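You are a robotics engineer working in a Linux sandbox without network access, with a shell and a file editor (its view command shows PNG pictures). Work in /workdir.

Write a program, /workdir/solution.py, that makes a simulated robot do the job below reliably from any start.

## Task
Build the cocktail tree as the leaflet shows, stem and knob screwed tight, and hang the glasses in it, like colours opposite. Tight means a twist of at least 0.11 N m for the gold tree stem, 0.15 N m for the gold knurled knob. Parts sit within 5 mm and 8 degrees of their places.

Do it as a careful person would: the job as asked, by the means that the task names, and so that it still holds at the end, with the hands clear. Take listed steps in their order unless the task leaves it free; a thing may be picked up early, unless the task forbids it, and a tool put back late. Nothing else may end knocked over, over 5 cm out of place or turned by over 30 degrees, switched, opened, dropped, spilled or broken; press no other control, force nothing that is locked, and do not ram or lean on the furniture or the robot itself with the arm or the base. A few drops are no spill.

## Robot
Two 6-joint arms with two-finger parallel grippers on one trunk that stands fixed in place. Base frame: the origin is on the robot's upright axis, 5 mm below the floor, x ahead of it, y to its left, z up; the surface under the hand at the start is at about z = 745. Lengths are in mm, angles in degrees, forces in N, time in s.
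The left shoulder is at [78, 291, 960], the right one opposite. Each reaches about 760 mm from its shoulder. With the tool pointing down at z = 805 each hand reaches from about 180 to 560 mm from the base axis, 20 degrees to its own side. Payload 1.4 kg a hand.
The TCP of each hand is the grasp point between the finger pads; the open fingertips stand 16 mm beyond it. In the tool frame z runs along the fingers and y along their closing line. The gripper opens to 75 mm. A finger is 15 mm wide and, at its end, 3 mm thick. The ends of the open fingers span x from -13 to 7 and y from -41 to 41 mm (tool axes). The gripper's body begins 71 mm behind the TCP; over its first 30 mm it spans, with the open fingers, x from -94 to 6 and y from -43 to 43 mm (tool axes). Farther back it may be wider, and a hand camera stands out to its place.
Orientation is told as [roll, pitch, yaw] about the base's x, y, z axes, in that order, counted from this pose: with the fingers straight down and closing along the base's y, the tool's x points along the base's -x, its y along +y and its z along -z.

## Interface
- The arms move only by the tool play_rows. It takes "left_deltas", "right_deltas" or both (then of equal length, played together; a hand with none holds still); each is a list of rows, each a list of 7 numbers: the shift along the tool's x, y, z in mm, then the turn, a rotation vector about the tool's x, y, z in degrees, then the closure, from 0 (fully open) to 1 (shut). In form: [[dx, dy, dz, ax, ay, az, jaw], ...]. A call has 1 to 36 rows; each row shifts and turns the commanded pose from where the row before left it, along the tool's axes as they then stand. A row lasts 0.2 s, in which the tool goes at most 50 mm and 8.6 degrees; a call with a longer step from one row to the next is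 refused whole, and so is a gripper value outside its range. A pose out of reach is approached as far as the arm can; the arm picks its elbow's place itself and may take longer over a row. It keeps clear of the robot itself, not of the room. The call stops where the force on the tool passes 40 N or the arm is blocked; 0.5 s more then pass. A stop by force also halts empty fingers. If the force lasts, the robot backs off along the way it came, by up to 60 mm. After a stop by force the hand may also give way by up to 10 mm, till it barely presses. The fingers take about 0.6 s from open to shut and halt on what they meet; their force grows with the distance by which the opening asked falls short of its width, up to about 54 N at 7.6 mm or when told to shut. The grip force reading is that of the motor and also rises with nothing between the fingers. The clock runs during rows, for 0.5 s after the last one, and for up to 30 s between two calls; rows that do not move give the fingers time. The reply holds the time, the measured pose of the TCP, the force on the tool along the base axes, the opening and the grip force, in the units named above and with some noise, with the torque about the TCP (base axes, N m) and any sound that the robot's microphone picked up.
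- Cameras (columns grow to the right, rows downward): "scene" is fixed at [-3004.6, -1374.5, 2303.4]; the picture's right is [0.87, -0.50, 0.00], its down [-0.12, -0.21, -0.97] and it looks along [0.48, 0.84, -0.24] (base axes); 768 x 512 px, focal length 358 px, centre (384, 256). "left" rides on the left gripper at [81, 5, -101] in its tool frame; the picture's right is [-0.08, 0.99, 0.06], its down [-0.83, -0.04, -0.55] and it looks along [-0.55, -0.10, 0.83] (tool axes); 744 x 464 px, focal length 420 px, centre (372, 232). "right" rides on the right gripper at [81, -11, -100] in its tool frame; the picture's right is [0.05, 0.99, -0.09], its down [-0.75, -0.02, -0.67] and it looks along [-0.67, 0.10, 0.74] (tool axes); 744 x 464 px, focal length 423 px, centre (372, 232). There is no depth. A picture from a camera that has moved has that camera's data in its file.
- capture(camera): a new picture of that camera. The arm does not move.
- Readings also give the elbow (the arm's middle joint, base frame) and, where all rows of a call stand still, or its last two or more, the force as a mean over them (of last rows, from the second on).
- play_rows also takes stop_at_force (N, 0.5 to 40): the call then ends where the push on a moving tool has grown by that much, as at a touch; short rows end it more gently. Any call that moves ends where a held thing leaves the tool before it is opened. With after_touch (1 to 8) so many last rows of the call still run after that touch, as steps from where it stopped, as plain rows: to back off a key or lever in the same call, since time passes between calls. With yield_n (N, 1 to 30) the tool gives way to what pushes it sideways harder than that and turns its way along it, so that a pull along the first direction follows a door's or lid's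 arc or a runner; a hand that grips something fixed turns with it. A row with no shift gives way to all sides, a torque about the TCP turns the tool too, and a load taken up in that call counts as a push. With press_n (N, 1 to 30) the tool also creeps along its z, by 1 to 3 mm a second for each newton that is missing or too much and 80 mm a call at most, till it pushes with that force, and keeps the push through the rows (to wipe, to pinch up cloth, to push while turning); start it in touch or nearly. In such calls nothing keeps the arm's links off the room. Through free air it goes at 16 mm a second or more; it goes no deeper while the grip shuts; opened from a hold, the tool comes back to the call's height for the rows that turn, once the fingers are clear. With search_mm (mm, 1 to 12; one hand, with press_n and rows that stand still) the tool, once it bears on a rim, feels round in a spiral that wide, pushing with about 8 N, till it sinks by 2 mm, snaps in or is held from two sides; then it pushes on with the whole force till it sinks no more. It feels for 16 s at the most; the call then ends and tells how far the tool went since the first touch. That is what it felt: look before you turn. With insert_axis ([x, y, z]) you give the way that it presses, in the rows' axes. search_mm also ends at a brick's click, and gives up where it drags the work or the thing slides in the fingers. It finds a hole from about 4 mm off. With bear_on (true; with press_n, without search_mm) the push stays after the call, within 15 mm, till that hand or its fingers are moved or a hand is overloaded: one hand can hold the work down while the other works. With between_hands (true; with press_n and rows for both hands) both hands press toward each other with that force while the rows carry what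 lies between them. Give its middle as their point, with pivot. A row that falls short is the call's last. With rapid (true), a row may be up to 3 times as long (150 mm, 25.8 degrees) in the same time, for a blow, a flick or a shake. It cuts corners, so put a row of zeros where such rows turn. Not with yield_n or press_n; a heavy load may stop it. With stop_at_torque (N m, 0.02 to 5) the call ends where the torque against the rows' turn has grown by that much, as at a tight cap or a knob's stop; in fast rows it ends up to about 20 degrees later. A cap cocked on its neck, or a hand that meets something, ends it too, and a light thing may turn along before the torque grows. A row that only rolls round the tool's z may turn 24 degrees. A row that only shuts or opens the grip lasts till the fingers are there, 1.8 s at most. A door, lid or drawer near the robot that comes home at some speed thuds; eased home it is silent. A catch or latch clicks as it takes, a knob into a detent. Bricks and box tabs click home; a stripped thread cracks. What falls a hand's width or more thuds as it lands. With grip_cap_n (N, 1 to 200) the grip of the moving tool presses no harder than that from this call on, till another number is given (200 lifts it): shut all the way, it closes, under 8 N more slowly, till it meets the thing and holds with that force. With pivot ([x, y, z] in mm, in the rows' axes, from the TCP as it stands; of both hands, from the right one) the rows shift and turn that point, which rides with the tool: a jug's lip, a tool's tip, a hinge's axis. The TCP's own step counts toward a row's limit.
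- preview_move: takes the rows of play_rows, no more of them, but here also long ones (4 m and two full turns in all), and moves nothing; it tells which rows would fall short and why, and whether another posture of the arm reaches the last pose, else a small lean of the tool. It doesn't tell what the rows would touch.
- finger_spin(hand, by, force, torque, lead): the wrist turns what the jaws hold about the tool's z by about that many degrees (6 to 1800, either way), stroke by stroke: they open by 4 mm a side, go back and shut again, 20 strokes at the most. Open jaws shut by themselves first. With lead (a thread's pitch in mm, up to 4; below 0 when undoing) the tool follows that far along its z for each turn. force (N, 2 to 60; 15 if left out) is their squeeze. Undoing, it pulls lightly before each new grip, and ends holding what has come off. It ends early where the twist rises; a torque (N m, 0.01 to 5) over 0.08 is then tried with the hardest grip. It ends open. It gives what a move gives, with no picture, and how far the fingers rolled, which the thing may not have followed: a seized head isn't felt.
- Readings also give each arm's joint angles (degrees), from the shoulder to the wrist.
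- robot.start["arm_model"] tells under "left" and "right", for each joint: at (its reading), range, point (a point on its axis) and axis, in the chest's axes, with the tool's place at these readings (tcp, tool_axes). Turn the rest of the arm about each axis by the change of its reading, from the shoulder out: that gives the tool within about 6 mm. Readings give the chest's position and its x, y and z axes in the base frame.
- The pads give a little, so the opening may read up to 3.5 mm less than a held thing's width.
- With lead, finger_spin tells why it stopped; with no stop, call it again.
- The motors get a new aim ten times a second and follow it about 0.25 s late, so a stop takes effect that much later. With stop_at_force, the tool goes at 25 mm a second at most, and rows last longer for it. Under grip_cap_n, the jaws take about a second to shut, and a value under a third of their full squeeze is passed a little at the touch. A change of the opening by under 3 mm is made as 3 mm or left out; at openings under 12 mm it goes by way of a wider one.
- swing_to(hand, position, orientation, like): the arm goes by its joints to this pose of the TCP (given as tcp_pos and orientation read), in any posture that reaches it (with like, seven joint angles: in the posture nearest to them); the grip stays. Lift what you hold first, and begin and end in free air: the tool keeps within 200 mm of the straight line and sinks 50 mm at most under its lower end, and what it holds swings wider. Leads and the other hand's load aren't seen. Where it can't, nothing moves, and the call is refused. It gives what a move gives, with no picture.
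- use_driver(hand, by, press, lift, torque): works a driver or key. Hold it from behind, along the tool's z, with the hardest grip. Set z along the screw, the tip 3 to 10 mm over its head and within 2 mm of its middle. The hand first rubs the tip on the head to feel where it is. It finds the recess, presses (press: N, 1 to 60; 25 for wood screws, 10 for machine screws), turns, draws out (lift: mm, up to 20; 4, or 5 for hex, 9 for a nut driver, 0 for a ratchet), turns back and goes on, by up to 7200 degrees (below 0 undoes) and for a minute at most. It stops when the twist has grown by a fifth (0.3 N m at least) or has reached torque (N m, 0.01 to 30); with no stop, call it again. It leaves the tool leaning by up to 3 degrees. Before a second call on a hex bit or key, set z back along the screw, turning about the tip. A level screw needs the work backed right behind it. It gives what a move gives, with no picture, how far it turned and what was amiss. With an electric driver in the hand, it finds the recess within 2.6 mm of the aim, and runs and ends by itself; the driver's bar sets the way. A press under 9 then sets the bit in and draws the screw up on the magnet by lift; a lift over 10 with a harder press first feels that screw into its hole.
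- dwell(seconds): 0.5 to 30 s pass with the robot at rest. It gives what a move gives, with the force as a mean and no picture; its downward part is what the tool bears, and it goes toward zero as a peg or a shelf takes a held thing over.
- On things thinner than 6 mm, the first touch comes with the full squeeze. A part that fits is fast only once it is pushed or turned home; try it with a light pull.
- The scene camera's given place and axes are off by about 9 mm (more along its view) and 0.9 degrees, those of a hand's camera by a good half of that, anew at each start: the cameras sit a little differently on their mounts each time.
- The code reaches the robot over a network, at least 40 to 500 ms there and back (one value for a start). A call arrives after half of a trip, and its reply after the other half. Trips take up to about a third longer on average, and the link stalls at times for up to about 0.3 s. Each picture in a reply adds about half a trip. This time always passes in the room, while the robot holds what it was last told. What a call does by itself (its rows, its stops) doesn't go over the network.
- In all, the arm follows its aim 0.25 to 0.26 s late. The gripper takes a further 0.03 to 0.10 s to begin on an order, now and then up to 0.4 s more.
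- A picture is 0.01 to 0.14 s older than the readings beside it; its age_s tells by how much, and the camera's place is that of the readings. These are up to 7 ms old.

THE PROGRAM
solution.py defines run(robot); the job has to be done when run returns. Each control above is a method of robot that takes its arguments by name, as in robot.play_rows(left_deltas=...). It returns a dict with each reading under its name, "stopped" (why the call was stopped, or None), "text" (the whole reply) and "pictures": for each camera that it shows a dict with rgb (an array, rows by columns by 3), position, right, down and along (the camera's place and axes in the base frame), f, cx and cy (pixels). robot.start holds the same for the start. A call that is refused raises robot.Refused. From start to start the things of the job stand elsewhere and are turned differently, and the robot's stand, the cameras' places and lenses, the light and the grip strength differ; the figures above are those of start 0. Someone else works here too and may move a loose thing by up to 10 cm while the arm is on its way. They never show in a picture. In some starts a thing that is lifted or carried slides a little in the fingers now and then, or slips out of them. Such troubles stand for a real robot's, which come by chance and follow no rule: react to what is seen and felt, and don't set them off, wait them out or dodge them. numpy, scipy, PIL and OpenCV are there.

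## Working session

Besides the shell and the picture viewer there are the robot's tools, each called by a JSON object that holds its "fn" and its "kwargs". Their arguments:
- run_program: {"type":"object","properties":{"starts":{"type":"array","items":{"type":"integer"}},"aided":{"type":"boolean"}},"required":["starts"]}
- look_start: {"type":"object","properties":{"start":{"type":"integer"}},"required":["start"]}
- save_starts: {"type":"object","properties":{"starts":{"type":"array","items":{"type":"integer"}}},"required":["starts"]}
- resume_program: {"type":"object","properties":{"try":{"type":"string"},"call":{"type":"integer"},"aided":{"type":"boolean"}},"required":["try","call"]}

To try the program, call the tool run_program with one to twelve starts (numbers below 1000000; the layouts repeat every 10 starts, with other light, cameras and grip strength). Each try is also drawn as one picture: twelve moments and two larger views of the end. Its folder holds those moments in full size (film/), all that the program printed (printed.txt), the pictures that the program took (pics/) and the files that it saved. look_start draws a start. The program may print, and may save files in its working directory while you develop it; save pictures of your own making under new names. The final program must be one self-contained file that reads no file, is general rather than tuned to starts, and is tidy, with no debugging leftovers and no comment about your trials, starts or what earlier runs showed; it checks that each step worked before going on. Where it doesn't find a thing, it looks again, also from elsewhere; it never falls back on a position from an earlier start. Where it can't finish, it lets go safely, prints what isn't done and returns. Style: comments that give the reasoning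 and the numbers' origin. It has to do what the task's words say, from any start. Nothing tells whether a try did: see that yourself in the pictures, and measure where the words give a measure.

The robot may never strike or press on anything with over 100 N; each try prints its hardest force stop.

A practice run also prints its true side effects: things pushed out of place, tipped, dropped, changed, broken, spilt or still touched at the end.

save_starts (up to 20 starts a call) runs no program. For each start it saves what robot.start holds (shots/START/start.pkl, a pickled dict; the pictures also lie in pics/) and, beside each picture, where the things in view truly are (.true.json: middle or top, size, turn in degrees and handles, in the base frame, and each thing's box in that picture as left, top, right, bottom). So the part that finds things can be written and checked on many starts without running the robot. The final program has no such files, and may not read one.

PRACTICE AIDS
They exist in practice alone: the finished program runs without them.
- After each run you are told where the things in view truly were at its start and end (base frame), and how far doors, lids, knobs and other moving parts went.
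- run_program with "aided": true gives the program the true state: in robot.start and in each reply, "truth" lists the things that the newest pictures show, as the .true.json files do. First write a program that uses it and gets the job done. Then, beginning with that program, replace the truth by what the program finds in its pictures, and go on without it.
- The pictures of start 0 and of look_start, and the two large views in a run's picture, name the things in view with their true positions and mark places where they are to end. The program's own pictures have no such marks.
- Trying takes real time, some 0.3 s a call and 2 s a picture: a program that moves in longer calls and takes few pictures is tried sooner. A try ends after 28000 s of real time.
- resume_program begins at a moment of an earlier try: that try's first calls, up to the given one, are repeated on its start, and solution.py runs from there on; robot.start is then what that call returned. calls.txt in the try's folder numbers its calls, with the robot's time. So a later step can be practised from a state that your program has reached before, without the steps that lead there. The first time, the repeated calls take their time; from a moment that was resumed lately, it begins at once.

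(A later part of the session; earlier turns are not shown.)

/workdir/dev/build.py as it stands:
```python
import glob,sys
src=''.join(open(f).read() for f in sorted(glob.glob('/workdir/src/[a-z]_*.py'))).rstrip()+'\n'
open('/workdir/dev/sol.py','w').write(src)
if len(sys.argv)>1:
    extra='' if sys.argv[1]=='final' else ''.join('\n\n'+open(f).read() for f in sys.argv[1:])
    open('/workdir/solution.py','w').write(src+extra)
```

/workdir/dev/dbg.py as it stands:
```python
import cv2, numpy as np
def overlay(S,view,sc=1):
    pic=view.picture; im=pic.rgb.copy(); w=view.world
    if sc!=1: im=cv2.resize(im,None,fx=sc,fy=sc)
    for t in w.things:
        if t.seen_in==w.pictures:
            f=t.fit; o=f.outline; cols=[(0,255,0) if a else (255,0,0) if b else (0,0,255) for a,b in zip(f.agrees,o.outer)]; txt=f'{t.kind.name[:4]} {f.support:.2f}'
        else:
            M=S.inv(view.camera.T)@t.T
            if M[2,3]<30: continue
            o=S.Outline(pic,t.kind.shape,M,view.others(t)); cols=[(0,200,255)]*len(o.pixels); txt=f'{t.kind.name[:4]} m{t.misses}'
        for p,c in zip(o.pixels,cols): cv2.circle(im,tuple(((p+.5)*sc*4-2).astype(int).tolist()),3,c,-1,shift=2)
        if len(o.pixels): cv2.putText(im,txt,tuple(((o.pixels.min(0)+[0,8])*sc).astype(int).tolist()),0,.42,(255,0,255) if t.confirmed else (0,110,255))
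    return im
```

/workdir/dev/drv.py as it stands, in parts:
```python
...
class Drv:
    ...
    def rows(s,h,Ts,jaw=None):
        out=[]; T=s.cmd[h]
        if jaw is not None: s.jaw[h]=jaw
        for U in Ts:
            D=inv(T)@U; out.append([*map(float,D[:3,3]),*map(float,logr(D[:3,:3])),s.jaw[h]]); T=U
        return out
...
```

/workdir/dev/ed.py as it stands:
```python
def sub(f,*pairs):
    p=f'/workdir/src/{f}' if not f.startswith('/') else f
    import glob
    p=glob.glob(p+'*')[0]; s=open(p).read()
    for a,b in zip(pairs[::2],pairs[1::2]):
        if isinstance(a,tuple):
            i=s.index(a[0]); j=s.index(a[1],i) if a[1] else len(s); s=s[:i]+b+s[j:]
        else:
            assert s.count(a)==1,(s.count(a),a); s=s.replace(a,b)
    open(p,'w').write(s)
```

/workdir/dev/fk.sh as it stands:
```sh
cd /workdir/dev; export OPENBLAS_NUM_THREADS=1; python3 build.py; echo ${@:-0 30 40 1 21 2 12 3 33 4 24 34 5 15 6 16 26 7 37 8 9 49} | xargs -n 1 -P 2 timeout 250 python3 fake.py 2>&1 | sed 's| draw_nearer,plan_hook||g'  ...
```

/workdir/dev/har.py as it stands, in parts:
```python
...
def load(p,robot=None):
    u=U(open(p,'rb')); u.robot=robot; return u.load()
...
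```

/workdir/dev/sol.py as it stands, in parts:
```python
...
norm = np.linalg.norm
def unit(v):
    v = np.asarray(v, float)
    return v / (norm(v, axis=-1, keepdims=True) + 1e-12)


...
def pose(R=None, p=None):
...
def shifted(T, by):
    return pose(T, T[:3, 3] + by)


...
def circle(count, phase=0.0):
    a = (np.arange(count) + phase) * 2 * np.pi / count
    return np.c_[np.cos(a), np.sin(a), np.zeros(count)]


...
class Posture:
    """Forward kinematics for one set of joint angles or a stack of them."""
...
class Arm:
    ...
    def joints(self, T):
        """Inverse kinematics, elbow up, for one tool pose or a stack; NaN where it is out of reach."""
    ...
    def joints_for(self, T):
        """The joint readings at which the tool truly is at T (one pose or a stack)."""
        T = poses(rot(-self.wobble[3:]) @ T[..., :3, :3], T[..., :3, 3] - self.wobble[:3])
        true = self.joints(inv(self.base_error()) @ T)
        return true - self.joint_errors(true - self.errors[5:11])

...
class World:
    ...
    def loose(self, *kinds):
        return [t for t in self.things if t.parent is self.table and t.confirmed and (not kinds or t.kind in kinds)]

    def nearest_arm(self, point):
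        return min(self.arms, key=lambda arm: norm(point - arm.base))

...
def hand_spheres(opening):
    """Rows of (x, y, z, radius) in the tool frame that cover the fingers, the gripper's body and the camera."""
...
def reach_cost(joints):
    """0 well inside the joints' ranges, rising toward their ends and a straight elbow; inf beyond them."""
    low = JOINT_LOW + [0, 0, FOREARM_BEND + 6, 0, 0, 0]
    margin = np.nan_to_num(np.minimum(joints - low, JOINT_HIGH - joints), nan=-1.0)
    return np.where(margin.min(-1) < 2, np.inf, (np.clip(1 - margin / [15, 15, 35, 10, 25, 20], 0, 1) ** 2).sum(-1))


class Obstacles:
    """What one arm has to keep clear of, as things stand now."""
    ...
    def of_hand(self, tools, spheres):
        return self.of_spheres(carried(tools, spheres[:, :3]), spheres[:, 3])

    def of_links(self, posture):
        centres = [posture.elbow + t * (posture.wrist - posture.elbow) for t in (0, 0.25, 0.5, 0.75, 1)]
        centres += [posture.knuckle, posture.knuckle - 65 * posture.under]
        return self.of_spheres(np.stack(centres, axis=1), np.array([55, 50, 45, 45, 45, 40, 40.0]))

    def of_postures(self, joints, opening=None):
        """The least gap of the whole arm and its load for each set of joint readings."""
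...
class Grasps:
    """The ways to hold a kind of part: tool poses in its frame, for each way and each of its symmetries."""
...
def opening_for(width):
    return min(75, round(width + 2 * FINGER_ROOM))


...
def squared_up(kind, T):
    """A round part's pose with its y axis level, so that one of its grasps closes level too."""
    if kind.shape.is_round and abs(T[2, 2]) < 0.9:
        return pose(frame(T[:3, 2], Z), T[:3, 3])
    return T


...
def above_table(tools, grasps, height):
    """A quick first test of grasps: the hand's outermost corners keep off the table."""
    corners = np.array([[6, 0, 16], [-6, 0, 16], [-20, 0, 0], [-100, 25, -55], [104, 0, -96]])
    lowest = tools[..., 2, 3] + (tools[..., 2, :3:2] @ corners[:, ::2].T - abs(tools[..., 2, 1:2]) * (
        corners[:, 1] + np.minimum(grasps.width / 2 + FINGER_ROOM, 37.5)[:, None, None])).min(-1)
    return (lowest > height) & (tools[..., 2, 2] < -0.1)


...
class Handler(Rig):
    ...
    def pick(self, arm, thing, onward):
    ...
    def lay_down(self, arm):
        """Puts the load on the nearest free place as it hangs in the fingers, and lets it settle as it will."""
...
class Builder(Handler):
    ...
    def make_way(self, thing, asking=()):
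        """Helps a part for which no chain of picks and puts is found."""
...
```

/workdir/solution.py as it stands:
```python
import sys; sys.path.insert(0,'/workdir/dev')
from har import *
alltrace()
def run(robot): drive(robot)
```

View /tmp/m.png

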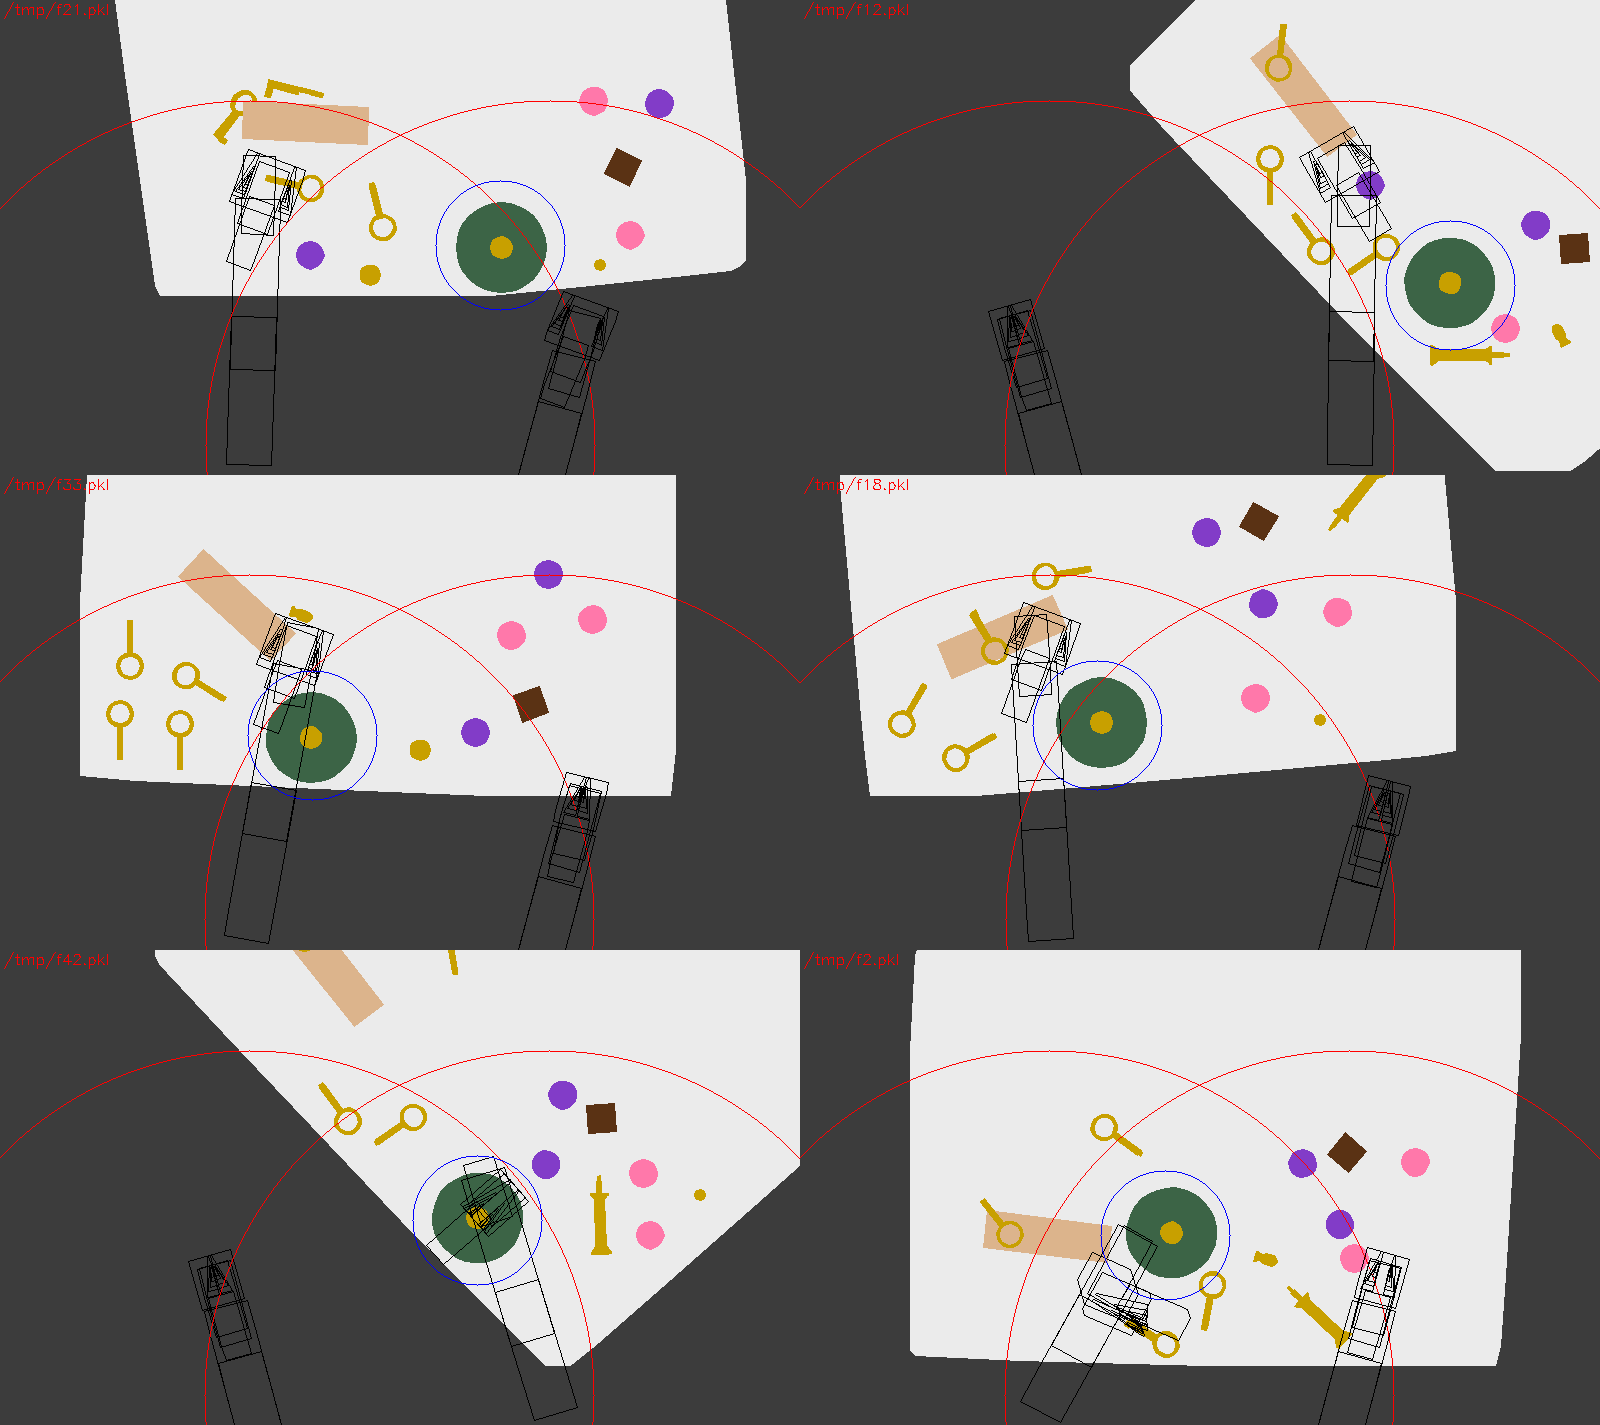

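```bash
cd /workdir/dev; export OPENBLAS_NUM_THREADS=1; cat > t.py <<'E'
from fake import *
H=load('/tmp/f2.pkl'); w=H.world; a=H.arms[0]; o=Obstacles(w,a); q=a.joints(a.read)
print(q,o.of_postures(q[None]),a.read[:3,3])
for d in ([0,0,1],[1,0,1],[1,0,0],[1,1,1],[0,1,1],[0,-1,1]):
    J=a.joints(np.array([shifted(a.read,unit(d)*k) for k in (10,20,35,60,100,150)])); print(d,o.of_postures(J),reach_cost(J),J[-1])
g=np.array([13.6,57.9,66.2,61.3,104.,-76.])
for b in o.bodies:
    o2=copy.copy(o); o2.bodies=[b]; x=o2.of_postures(q[None])[0]
    if x<25: print(b[0].radius,b[2],x)
E
python3 t.py
cat > e1.py <<'E'
from ed import sub
sub('h_plan','''    for pitch in (-6, -3, 0, 3, 6):''','''    for side in (-1, 1):
        knob.add(Z * 22.5, side * Z, 45, [0], [5, 8], 1.5, start=X)  # end to end
    for pitch in (-6, -3, 0, 3, 6):''',
'''    foot = Grasps(FOOT''','''        for out in circle(8)[[0, 1, 2, 6, 7]]:  # by the ring's wall; a flat finger in its curve needs 9 mm
            branch.add(RING_MIDDLE - 4 * Z + 22.4 * out, side * out, 9, all_round, [9], 2.5)
    foot = Grasps(FOOT''')
E
python3 e1.py; bash fk.sh 21 33 12
```

```text
[ 28.8  29.  132.9  38.7  68.9  88.7] [5.1] [191.  112.8 777.1]
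[0, 0, 1] [ -5.  -15.1 -29.1 -37.7 -37.6  -5.1] [0. 0. 0. 0. 0. 0.] [ 28.8   6.1 120.   74.5  68.9  88.7]
[1, 0, 1] [ -2.   -9.2 -11.4   4.8  30.   30. ] [0. 0. 0. 0. 0. 0.] [20.5 30.2 98.6 74.5 72.1 80.5]
[1, 0, 0] [  5.1   5.1   6.1   7.6   2.5 -12.9] [0. 0. 0. 0. 0. 0.] [18.2 50.3 90.9 62.8 73.  78.3]
[1, 1, 1] [ -0.8  -6.7 -12.3  -3.3  19.8  30. ] [0. 0. 0. 0. 0. 0.] [  6.7  25.6 111.2  69.8  77.9  67.5]
[0, 1, 1] [ -2.1  -9.3 -20.1 -34.6 -38.3 -36.3] [0. 0. 0. 0. 0. 0.] [  4.3   6.5 131.7  68.9  79.   65.4]
[0, -1, 1] [ -2.   -9.  -19.7 -33.9 -37.4 -37.5] [0.  0.  0.  0.  0.  0.2] [ 45.7  21.3 111.   61.2  64.  106.3]
130.91218430688565 -0.0 7.459270872430693
46.400431032480725 -0.0 7.459270872430693
46.400431032480725 -0.0 7.459270872430693
41.677331968349414 -0.0 7.459270872430693
80.52328855678958 -0.0 7.459270872430693
59.711933480670346 -0.0 7.459270872430693
24.914654322305978 -0.0 7.459270872430693
59.711933480670346 -0.0 7.459270872430693
92.30520028687442 -0.0 7.459270872430693
46.400431032480725 -0.0 7.459270872430693
46.400431032480725 -0.0 7.459270872430693
59.711933480670346 -0.0 7.459270872430693
457.0144964878029 18 5.1256103515625
86.11184587500142 30 7.459270872430693
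79.15964881175258 30 7.459270872430693
74.4194195086202 30 7.459270872430693
87.50571409913755 30 7.459270872430693
181.52134860671347 30 7.459270872430693
181.24568960391858 30 7.459270872430693
33 0 5s [430. 175.] >Lbr >Lbr >Lst DRAG321 Lfo DRAG199 Lfo DRAG76 Lfo >Lbr~ >HOOK-kn >HOOK-kn [the knob is out of reach] >HOOK-kn [the knob is out of reach]
21 0 7s [ 460. -200.] >Rpi >Rst DRAG315 Rfo DRAG197 Rfo DRAG79 Rfo >Rkn >Rpu >HOOK-br [the branch is out of reach] >HOOK-br [the branch is out of reach]
12 0 3s [ 380. -500.] >Rst >Rkn DRAG200 Rfo DRAG80 Rfo >Rpu >Rbr~ >HOOK-br [the branch is out of reach] >HOOK-br [the branch is out of reach]
```

```bash
cd /workdir/dev; export OPENBLAS_NUM_THREADS=1; cat > wg.py <<'E'
"""why no grasp: wg.py pkl kind"""
from fake import *
H=load(sys.argv[1]); w=H.world; t=max([t for t in w.loose() if t.kind.name==sys.argv[2]],key=w.remoteness); a=w.nearest_arm(t.middle)
print(t.middle,norm((t.middle-a.base)[:2]),t.T[:3,2],t.local[2,3]); T=squared_up(t.kind,t.T)
for g in (GRASPS[t.kind],GRASPS[t.kind].askew):
    tools=T@g.tools; J=a.joints_for(tools); ok=np.isfinite(reach_cost(J)); at=above_table(tools,g,w.height)
    print('reach',ok.sum(),'table',(ok&at).sum()); o=Obstacles(w,a,[t],other_arm=False); rows=[]
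    for i,k in np.argwhere(ok&at):
        gap=o.of_hand(tools[i,k][None],hand_spheres(opening_for(g.width[i])))[0]; rows.append((round(gap,1),round(o.of_links(Posture(a,J[i,k][None]))[0],1),g.width[i],i,k,tools[i,k][:3,2].round(2).tolist(),tools[i,k][:3,0].round(2).tolist(),J[i,k].round().tolist()))
    for r in sorted(rows)[::-1][:4]: print(*r)
E
python3 wg.py /tmp/f33.pkl knob; python3 wg.py /tmp/f21.pkl branch
```

```text
[670.2 197.3 747. ] 618.7229482799614 [-0.3 -0.9  0. ] 10.894565836036078
reach 446 table 2
0.6 30.0 45.0 103 14 [0.47, -0.17, -0.87] [-0.82, 0.29, -0.5] [10.0, 80.0, 28.0, 40.0, 84.0, -9.0]
-1.2 30.0 45.0 103 15 [0.67, -0.23, -0.71] [-0.67, 0.23, -0.71] [10.0, 63.0, 70.0, -0.0, 81.0, -8.0]
reach 269 table 0
[760.2 211.2 758.6] 705.8961048122845 [ 1.  -0.2 -0. ] 6.601434172469738
reach 131 table 0
reach 1689 table 15
8.8 30.0 19.0 477 13 [0.84, 0.19, -0.51] [0.21, -0.98, -0.03] [10.0, 76.0, 52.0, -2.0, 108.0, 102.0]
6.0 30.0 19.0 477 14 [0.82, 0.12, -0.56] [0.28, -0.94, 0.2] [9.0, 76.0, 53.0, -0.0, 103.0, 115.0]
6.0 30.0 19.0 477 12 [0.9, 0.25, -0.35] [0.18, -0.96, -0.21] [12.0, 77.0, 59.0, -20.0, 113.0, 88.0]
5.3 30.0 19.0 960 8 [0.61, -0.71, -0.35] [0.69, 0.69, -0.2] [2.0, 83.0, 45.0, -5.0, 44.0, -98.0]
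```

```bash
cd /workdir/dev; export OPENBLAS_NUM_THREADS=1; cat > t.py <<'E'
from fake import *
g=GRASPS[BRANCH]
for i in np.flatnonzero(g.width==9):
    if i<600: print(i,g.tools[i,0][:3,3].round(),g.tools[i,0][:3,2].round(2).tolist(),g.tools[i,0][:3,1],end=' | ')
E
python3 t.py | sed 's/  */ /g'
```

```text
471 [105. 5. 3.] [0.0, -0.5, 0.87] [-1. 0. 0.] | 472 [105. -5. 17.] [0.0, 0.5, -0.87] [-1. 0. 0.] | 473 [95. 20. 3.] [0.35, -0.35, 0.87] [-0.7 -0.7 0. ] | 474 [102. 12. 17.] [-0.35, 0.35, -0.87] [-0.7 -0.7 0. ] | 475 [77. 22. 3.] [0.5, -0.0, 0.87] [-0. -1. 0.] | 476 [88. 22. 17.] [-0.5, 0.0, -0.87] [-0. -1. 0.] | 477 [ 88. -22. 3.] [-0.5, 0.0, 0.87] [0. 1. 0.] | 478 [ 77. -22. 17.] [0.5, -0.0, -0.87] [0. 1. 0.] | 479 [102. -12. 3.] [-0.35, -0.35, 0.87] [-0.7 0.7 0. ] | 480 [ 95. -20. 17.] [0.35, 0.35, -0.87] [-0.7 0.7 0. ] | 
```

```bash
cd /workdir/dev; export OPENBLAS_NUM_THREADS=1; cat > e1.py <<'E'
from ed import sub
sub('h_plan','[0], [5, 8], 1.5, start=X)','[0], [7, 10], 1.5, start=X)',
'''needs 9 mm
            branch.add(RING_MIDDLE - 4 * Z + 22.4 * out, side * out, 9, all_round, [9], 2.5)''','''needs 10 mm
            branch.add(RING_MIDDLE - 4 * Z + 22 * out, side * out, 10, all_round, [11], 2.5)''')
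sub('g_motion','self.bodies += [(PLATE, np.eye(4), 18)]','self.bodies += [(PLATE, pose(p=-Z * lower), 18) for lower in (0, 70)]  # a hand under it would be trapped',
 '(0.3, 1.5)','(0.1, 1.3)')
E
python3 e1.py; bash fk.sh 21 33 2;  python3 t.py | sed 's/  */ /g' | cut -c1-500
```

```text
21 0 7s [ 460. -200.] >Rpi >Rst DRAG315 Rfo DRAG197 Rfo DRAG79 Rfo >Rkn >Rpu >HOOK-br [the branch is out of reach] >HOOK-br [the branch is out of reach]
33 11 10s [424.5 177.9] >Lbr >Lbr >Lst DRAG321 Lfo DRAG199 Lfo DRAG76 Lfo >Lbr >HOOK-kn >Lkn Lst+ Rhu+ Lkn Lkn Lkn+ Lbr+ Lbr+ Lbr Lbr+ Lbr+ Lpu+ Rpi+ Rpi+ Rpu (blind)+
2 11 14s [384.3  56.8] DRAG138 Rfo >Lbr~ >Lbr Lst~ Lst+ Rhu+ Rkn Lkn Lkn+ Lbr+ Lbr Lbr+ Lbr+ q[ 30.2  19.3  86.1  66.8  76.4 -50.9] all[9.8] links[30.] hand[7.6] ->q[ 19.7  61.8  51.9  60.5 103.8  73.2] all[0.6] links[2.2] hand[8.6] [the left arm finds no free way fit,f
```

```bash
cd /workdir/dev; export OPENBLAS_NUM_THREADS=1; sed -i 's/==9/==10/' t.py; python3 t.py | sed 's/  */ /g' | cut -c1-700; python3 wg.py /tmp/f21.pkl branch
```

```text
471 [104. 6. 1.] [0.0, -0.5, 0.87] [-1. 0. 0.] | 472 [104. 4. -0.] [0.0, -0.26, 0.97] [-1. 0. 0.] | 473 [104. -6. 19.] [0.0, 0.5, -0.87] [-1. 0. 0.] | 474 [104. -4. 20.] [0.0, 0.26, -0.97] [-1. 0. 0.] | 475 [94. 20. 1.] [0.35, -0.35, 0.87] [-0.7 -0.7 0. ] | 476 [95. 18. -0.] [0.18, -0.18, 0.97] [-0.7 -0.7 0. ] | 477 [103. 11. 19.] [-0.35, 0.35, -0.87] [-0.7 -0.7 0. ] | 478 [101. 13. 20.] [-0.18, 0.18, -0.97] [-0.7 -0.7 0. ] | 479 [76. 22. 1.] [0.5, -0.0, 0.87] [-0. -1. 0.] | 480 [79. 22. -0.] [0.26, -0.0, 0.97] [-0. -1. 0.] | 481 [89. 22. 19.] [-0.5, 0.0, -0.87] [-0. -1. 0.] | 482 [86. 22. 20.] [-0.26, 0.0, -0.97] [-0. -1. 0.] | 483 [ 89. -22. 1.] [-0.5, 0.0, 0.87] [0. 1. 0.] | 484 [ 86. -22
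[760.2 211.2 758.6] 705.8961048122845 [ 1.  -0.2 -0. ] 6.601434172469738
reach 138 table 0
reach 1789 table 30
8.1 30.0 20.0 483 13 [0.84, 0.19, -0.51] [0.21, -0.98, -0.03] [11.0, 76.0, 54.0, -3.0, 108.0, 102.0]
7.4 30.0 20.0 484 13 [0.89, -0.04, -0.46] [-0.04, -1.0, -0.01] [6.0, 76.0, 57.0, -13.0, 92.0, 92.0]
6.0 30.0 20.0 977 8 [0.75, -0.53, -0.4] [0.48, 0.85, -0.23] [5.0, 77.0, 57.0, -13.0, 61.0, -88.0]
5.9 30.0 20.0 483 14 [0.82, 0.12, -0.56] [0.28, -0.94, 0.2] [10.0, 76.0, 54.0, -1.0, 103.0, 115.0]
```

```bash
cd /workdir/dev; export OPENBLAS_NUM_THREADS=1; cat > e1.py <<'E'
from ed import sub
sub('j_build','''                        return self.make_way(other, (thing, *asking))
''','''                        return self.make_way(other, (thing, *asking))
            self.pick(arm, thing, GRASPS[thing.kind].cost[:, None])  # it can be taken, but not left in a known pose
            return self.lay_down(arm)
''')
E
python3 e1.py; bash fk.sh 21 12
```

```text
12 0 4s [ 380. -500.] >Rst >Rkn DRAG200 Rfo DRAG80 Rfo >Rpu >Rbr~ >HOOK-br [the branch is out of reach] >HOOK-br [the branch is out of reach]
21 11 13s [ 454.8 -202.6] >Rpi >Rst DRAG315 Rfo DRAG197 Rfo DRAG79 Rfo >Rkn >Rpu >Lbr~ LAY Rst+ Rhu+ Rkn+ Lbr Lbr Rbr+ Lbr Rbr+ Rbr+ Lbr Rbr+ Rpu+ Rpi+ Rpi+ Rpu+
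```

```bash
cd /workdir/dev; export OPENBLAS_NUM_THREADS=1; cat > e1.py <<'E'
from ed import sub
sub('i_handling','"""Puts the load on the nearest free place as','"""Puts the load on a free place within easy reach as',
'''        for spot, yaw in itertools.product(grid[np.argsort(norm(grid - thing.middle, axis=1) - 10 * room)[:60]],
                                           (0, 45, -45, 90, -90)):
''','''        cost = norm(grid - thing.middle, axis=1) + 2 * abs(norm((grid - arm.base)[:, :2], axis=1) - 420) - 10 * room
        for spot, yaw in itertools.product(grid[np.argsort(cost)[:80]], (0, 45, -45, 90, -90)):
''')
E
python3 e1.py; bash fk.sh 21; sed -i 's/most=3/most=4/' har.py
```

```text
21 11 12s [ 454.8 -202.6] >Rpi >Rst DRAG315 Rfo DRAG197 Rfo DRAG79 Rfo >Rkn >Rpu >Lbr~ LAY Rst+ Rhu+ Rkn+ Lbr Rbr Rbr+ Lbr Rbr+ Rbr+ Lbr Rbr+ Rpu+ Rpi+ Rpi+ Rpu+
```

{"fn": "run_program", "kwargs": {"starts": [1,2,5,7,8,13], "aided": true}}

```text
start 1: the program ran to its end; ended at 1152 s after 779 calls; force stops 0; side effects: none; picture: runs/023_start1/film.png
truly, at the start (base frame, mm): marble tree foot middle [542.0, -76.0, 759.0], turned -83.0 degrees; walnut hub middle [419.0, -465.0, 752.0], turned 64.0 degrees; gold tree branch middle [329.0, 21.0, 744.0], turned -166.0 degrees; purple cordial glass middle [569.0, -301.0, 776.0], turned -115.0 degrees; gold tree branch middle [383.0, 188.0, 744.0], turned -103.0 degrees; pink cordial glass middle [550.0, -406.0, 776.0], turned 10.0 degrees; gold tree branch middle [561.0, 189.0, 758.0], turned -104.0 degrees; purple cordial glass middle [546.0, -537.0, 776.0], turned 93.0 degrees; gold tree branch middle [515.0, 304.0, 750.0], turned -38.0 degrees; pink cordial glass middle [323.0, -143.0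, 776.0], turned 165.0 degrees; gold tree stem middle [382.0, -115.0, 758.0], turned 99.0 degrees; gold knurled knob middle [363.0, -320.0, 750.0], turned 28.0 degrees; beech branch rest middle [505.0, 167.0, 751.0], turned -92.0 degrees
truly, at the end (base frame, mm): marble tree foot middle [447.0, -212.0, 759.0], turned -103.0 degrees; walnut hub middle [447.0, -212.0, 902.0], turned 59.0 degrees; gold tree branch middle [483.0, -153.0, 910.0], turned 59.0 degrees; purple cordial glass middle [533.0, -265.0, 935.0], turned -47.0 degrees; gold tree branch middle [506.0, -248.0, 910.0], turned -31.0 degrees; pink cordial glass middle [395.0, -298.0, 935.0], turned -81.0 degrees; gold tree branch middle [387.0, -176.0, 910.0], turned 149.0 degrees; purple cordial glass middle [361.0, -160.0, 935.0], turned -133.0 degrees; gold tree branch middle [410.0, -271.0, 910.0], turned -121.0 degrees; pink cordial glass middle [500.0, -126.0, 935.0], turned 179.0 degrees; gold tree stem middle [447.0, -212.0, 847.0], turned -127.0 degrees; gold knurled knob middle [447.0, -212.0, 937.0], turned 75.0 degrees
105 Setback: the stem is not where it was.
The tree is built and the glasses hang in it.
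[779] END 11 pics 166 cpu 71

start 2: the program ran to its end; ended at 1069 s after 705 calls; force stops 0; side effects: none; picture: runs/023_start2/film.png
truly, at the start (base frame, mm): marble tree foot middle [470.0, -25.0, 755.0], turned -103.0 degrees; walnut hub middle [544.0, -291.0, 747.0], turned -41.0 degrees; gold tree branch middle [406.0, 397.0, 755.0], turned -141.0 degrees; purple cordial glass middle [522.0, -203.0, 771.0], turned 15.0 degrees; gold tree branch middle [189.0, 94.0, 739.0], turned -99.0 degrees; pink cordial glass middle [524.0, -426.0, 771.0], turned 4.0 degrees; gold tree branch middle [250.0, -18.0, 739.0], turned -11.0 degrees; purple cordial glass middle [401.0, -278.0, 771.0], turned 27.0 degrees; gold tree branch middle [575.0, 164.0, 739.0], turned 54.0 degrees; pink cordial glass middle [334.0, -305.0, 771.0], turned -163.0 degrees; gold tree stem middle [224.0, -231.0, 753.0], turned 47.0 degrees; gold knurled knob middle [333.0, -131.0, 746.0], turned 74.0 degrees; beech branch rest middle [378.0, 304.0, 746.0], turned -97.0 degrees
truly, at the end (base frame, mm): marble tree foot middle [409.0, 55.0, 755.0], turned -100.0 degrees; walnut hub middle [409.0, 54.0, 897.0], turned -79.0 degrees; gold tree branch middle [478.0, 68.0, 906.0], turned 11.0 degrees; purple cordial glass middle [390.0, 154.0, 931.0], turned -51.0 degrees; gold tree branch middle [423.0, -14.0, 906.0], turned -79.0 degrees; pink cordial glass middle [311.0, 36.0, 931.0], turned 91.0 degrees; gold tree branch middle [341.0, 41.0, 906.0], turned -169.0 degrees; purple cordial glass middle [429.0, -43.0, 931.0], turned -82.0 degrees; gold tree branch middle [396.0, 123.0, 906.0], turned 101.0 degrees; pink cordial glass middle [508.0,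 75.0, 931.0], turned -179.0 degrees; gold tree stem middle [409.0, 55.0, 842.0], turned 116.0 degrees; gold knurled knob middle [409.0, 55.0, 933.0], turned 20.0 degrees; beech branch rest middle [380.0, 304.0, 746.0], turned -98.0 degrees
543 Setback: the left arm finds no free way.
554 Setback: the left arm was stopped on its way: stopped in row 6 (left hand): the held thing left the tool; the commanded pose is now the measured one.
The tree is built and the glasses hang in it.
[705] END 11 pics 142 cpu 70

start 5: the program ran to its end; ended at 244 s after 147 calls; force stops 0; side effects: none; picture: runs/023_start5/film.png
truly, at the start (base frame, mm): marble tree foot middle [560.0, 167.0, 760.0], turned 57.0 degrees; gold tree branch middle [436.0, 346.0, 744.0], turned -79.0 degrees; purple cordial glass middle [474.0, -169.0, 776.0], turned 148.0 degrees; gold tree branch middle [577.0, 593.0, 744.0], turned -2.0 degrees; gold tree branch middle [733.0, 369.0, 744.0], turned 22.0 degrees; purple cordial glass middle [519.0, -43.0, 776.0], turned -118.0 degrees; pink cordial glass middle [739.0, -332.0, 776.0], turned 149.0 degrees; gold tree stem middle [450.0, -300.0, 758.0], turned 144.0 degrees; gold knurled knob middle [744.0, 22.0, 751.0], turned -180.0 degrees; wooden muddler middle [511.0, -695.0, 802.0], turned -75.0 degrees; beech branch rest middle [573.0, 416.0, 751.0], turned -103.0 degrees
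truly, at the end (base frame, mm): marble tree foot middle [456.0, 196.0, 760.0], turned 69.0 degrees; walnut hub middle [692.0, -208.0, 752.0], turned -115.0 degrees; purple cordial glass middle [474.0, -169.0, 776.0], turned 148.0 degrees; purple cordial glass middle [519.0, -43.0, 776.0], turned -118.0 degrees; pink cordial glass middle [739.0, -332.0, 776.0], turned 149.0 degrees; gold tree stem middle [450.0, -300.0, 758.0], turned 144.0 degrees; gold knurled knob middle [744.0, 22.0, 751.0], turned -180.0 degrees; leaflet middle [975.0, 199.0, 872.0], turned -91.0 degrees; beech branch rest middle [573.0, 416.0, 751.0], turned -103.0 degrees
134 Setback: the knob is out of reach.
137 Setback: the knob is out of reach.
140 Setback: the knob is out of reach.
146 Setback: the knob is out of reach.
[147] END 0 pics 38 cpu 23

start 7: the program ran to its end; ended at 1393 s after 823 calls; force stops 1, the hardest at 40 N; side effects: none; picture: runs/023_start7/film.png
truly, at the start (base frame, mm): marble tree foot middle [698.0, 43.0, 765.0], turned -92.0 degrees; walnut hub middle [515.0, 59.0, 757.0], turned 5.0 degrees; gold tree branch middle [820.0, 482.0, 749.0], turned -1.0 degrees; purple cordial glass middle [620.0, -117.0, 781.0], turned 98.0 degrees; gold tree branch middle [491.0, 224.0, 749.0], turned -117.0 degrees; pink cordial glass middle [766.0, -139.0, 781.0], turned -82.0 degrees; gold tree branch middle [759.0, 250.0, 749.0], turned 9.0 degrees; purple cordial glass middle [506.0, -136.0, 781.0], turned -48.0 degrees; gold tree branch middle [543.0, 409.0, 749.0], turned 126.0 degrees; pink cordial glass middle [566.0, -349.0, 781.0], turned -43.0 degrees; gold tree stem middle [647.0, -208.0, 763.0], turned 55.0 degrees; gold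 knurled knob middle [505.0, -42.0, 756.0], turned -158.0 degrees
truly, at the end (base frame, mm): walnut hub middle [454.0, 244.0, 908.0], turned -53.0 degrees; gold tree branch middle [496.0, 189.0, 916.0], turned -53.0 degrees; purple cordial glass middle [394.0, 325.0, 941.0], turned 174.0 degrees; gold tree branch middle [398.0, 202.0, 916.0], turned -143.0 degrees; gold tree branch middle [509.0, 286.0, 916.0], turned 37.0 degrees; purple cordial glass middle [516.0, 164.0, 941.0], turned -51.0 degrees; gold tree branch middle [412.0, 300.0, 916.0], turned 127.0 degrees; pink cordial glass middle [534.0, 306.0, 941.0], turned -35.0 degrees; gold knurled knob middle [454.0, 244.0, 943.0], turned 164.0 degrees
The tree is built and the glasses hang in it.
[823] END 11 pics 171 cpu 72

start 8: the program ran to its end; ended at 1198 s after 749 calls; force stops 0; side effects: none; picture: runs/023_start8/film.png
truly, at the start (base frame, mm): marble tree foot middle [465.0, 58.0, 752.0], turned -79.0 degrees; walnut hub middle [658.0, -134.0, 745.0], turned 60.0 degrees; gold tree branch middle [419.0, 403.0, 753.0], turned -150.0 degrees; purple cordial glass middle [494.0, -144.0, 769.0], turned -10.0 degrees; gold tree branch middle [567.0, 256.0, 737.0], turned 100.0 degrees; pink cordial glass middle [307.0, -130.0, 769.0], turned 68.0 degrees; gold tree branch middle [287.0, 198.0, 737.0], turned -88.0 degrees; purple cordial glass middle [635.0, -30.0, 769.0], turned 65.0 degrees; gold tree branch middle [460.0, 253.0, 753.0], turned 162.0 degrees; pink cordial glass middle [479.0, -291.0, 769.0], turned 55.0 degrees; gold tree stem middle [702.0, -321.0, 750.0], turned 142.0 degrees; gold knurled knob middle [289.0, 71.0, 743.0], turned -97.0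 degrees; beech branch rest middle [425.0, 374.0, 744.0], turned -67.0 degrees
truly, at the end (base frame, mm): marble tree foot middle [413.0, 113.0, 752.0], turned -73.0 degrees; walnut hub middle [413.0, 113.0, 895.0], turned 17.0 degrees; gold tree branch middle [393.0, 180.0, 903.0], turned 107.0 degrees; purple cordial glass middle [443.0, 17.0, 928.0], turned -55.0 degrees; gold tree branch middle [347.0, 93.0, 903.0], turned -163.0 degrees; pink cordial glass middle [509.0, 143.0, 928.0], turned 114.0 degrees; gold tree branch middle [480.0, 133.0, 903.0], turned 17.0 degrees; purple cordial glass middle [384.0, 210.0, 928.0], turned 81.0 degrees; gold tree branch middle [433.0, 47.0, 903.0], turned -73.0 degrees; pink cordial glass middle [317.0, 85.0, 928.0], turned 152.0 degrees; gold tree stem middle [413.0, 113.0, 840.0], turned 106.0 degrees; gold knurled knob middle [413.0, 113.0, 930.0], turned -32.0 degrees; beech branch rest middle [425.0, 374.0, 744.0], turned -67.0 degrees
45 Setback: the right arm was stopped on its way: stopped in row 4 (right hand): the held thing left the tool; the commanded pose is now the measured one.
The tree is built and the glasses hang in it.
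[749] END 11 pics 145 cpu 71

start 13: the program ran to its end; ended at 1094 s after 770 calls; force stops 0; side effects: none; picture: runs/023_start13/film.png
truly, at the start (base frame, mm): marble tree foot middle [506.0, -65.0, 758.0], turned -59.0 degrees; walnut hub middle [279.0, -339.0, 750.0], turned -72.0 degrees; gold tree branch middle [304.0, -59.0, 742.0], turned -76.0 degrees; purple cordial glass middle [227.0, -228.0, 774.0], turned -106.0 degrees; gold tree branch middle [479.0, 202.0, 758.0], turned 133.0 degrees; pink cordial glass middle [444.0, -467.0, 774.0], turned 121.0 degrees; gold tree branch middle [338.0, 315.0, 742.0], turned 56.0 degrees; purple cordial glass middle [536.0, -381.0, 774.0], turned -161.0 degrees; gold tree branch middle [308.0, 90.0, 742.0], turned -46.0 degrees; pink cordial glass middle [416.0, -304.0, 774.0], turned -164.0 degrees; gold tree stem middle [389.0, -164.0, 756.0], turned 110.0 degrees; gold knurled knob middle [534.0, 100.0, 749.0], turned 69.0 degrees; beech branch rest middle [493.0, 237.0, 749.0], turned -134.0 degrees
truly, at the end (base frame, mm): marble tree foot middle [445.0, -144.0, 758.0], turned -55.0 degrees; walnut hub middle [444.0, -144.0, 900.0], turned -22.0 degrees; gold tree branch middle [418.0, -209.0, 909.0], turned -112.0 degrees; purple cordial glass middle [537.0, -182.0, 934.0], turned -149.0 degrees; gold tree branch middle [380.0, -118.0, 909.0], turned 158.0 degrees; pink cordial glass middle [406.0, -237.0, 934.0], turned 25.0 degrees; gold tree branch middle [508.0, -171.0, 909.0], turned -22.0 degrees; purple cordial glass middle [350.0, -106.0, 933.0], turned 39.0 degrees; gold tree branch middle [470.0, -80.0, 909.0], turned 68.0 degrees; pink cordial glass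 middle [481.0, -51.0, 934.0], turned 106.0 degrees; gold tree stem middle [445.0, -144.0, 845.0], turned -33.0 degrees; gold knurled knob middle [445.0, -144.0, 936.0], turned 85.0 degrees; beech branch rest middle [493.0, 237.0, 749.0], turned -134.0 degrees
81 Setback: the right arm was stopped on its way: stopped in row 4 (right hand): the held thing left the tool; the commanded pose is now the measured one.
The tree is built and the glasses hang in it.
[770] END 11 pics 153 cpu 69
```

```bash
cd /workdir; ls; wc -l src/*.py; ls runs | tail -12; cat dev/build.py
```

```text
dev
pics
runs
shots
solution.py
src
start0
   103 src/a_base.py
   113 src/b_shape.py
    87 src/c_parts.py
   173 src/d_vision.py
   154 src/e_arm.py
   487 src/f_world.py
   234 src/g_motion.py
   324 src/h_plan.py
   243 src/i_handling.py
   467 src/j_build.py
  2385 total
022_start13
022_start15
022_start5
022_start6
022_start7
022_start9
023_start1
023_start13
023_start2
023_start5
023_start7
023_start8
import glob,sys
src=''.join(open(f).read() for f in sorted(glob.glob('/workdir/src/[a-z]_*.py'))).rstrip()+'\n'
open('/workdir/dev/sol.py','w').write(src)
if len(sys.argv)>1:
    extra='' if sys.argv[1]=='final' else ''.join('\n\n'+open(f).read() for f in sys.argv[1:])
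    open('/workdir/solution.py','w').write(src+extra)
```

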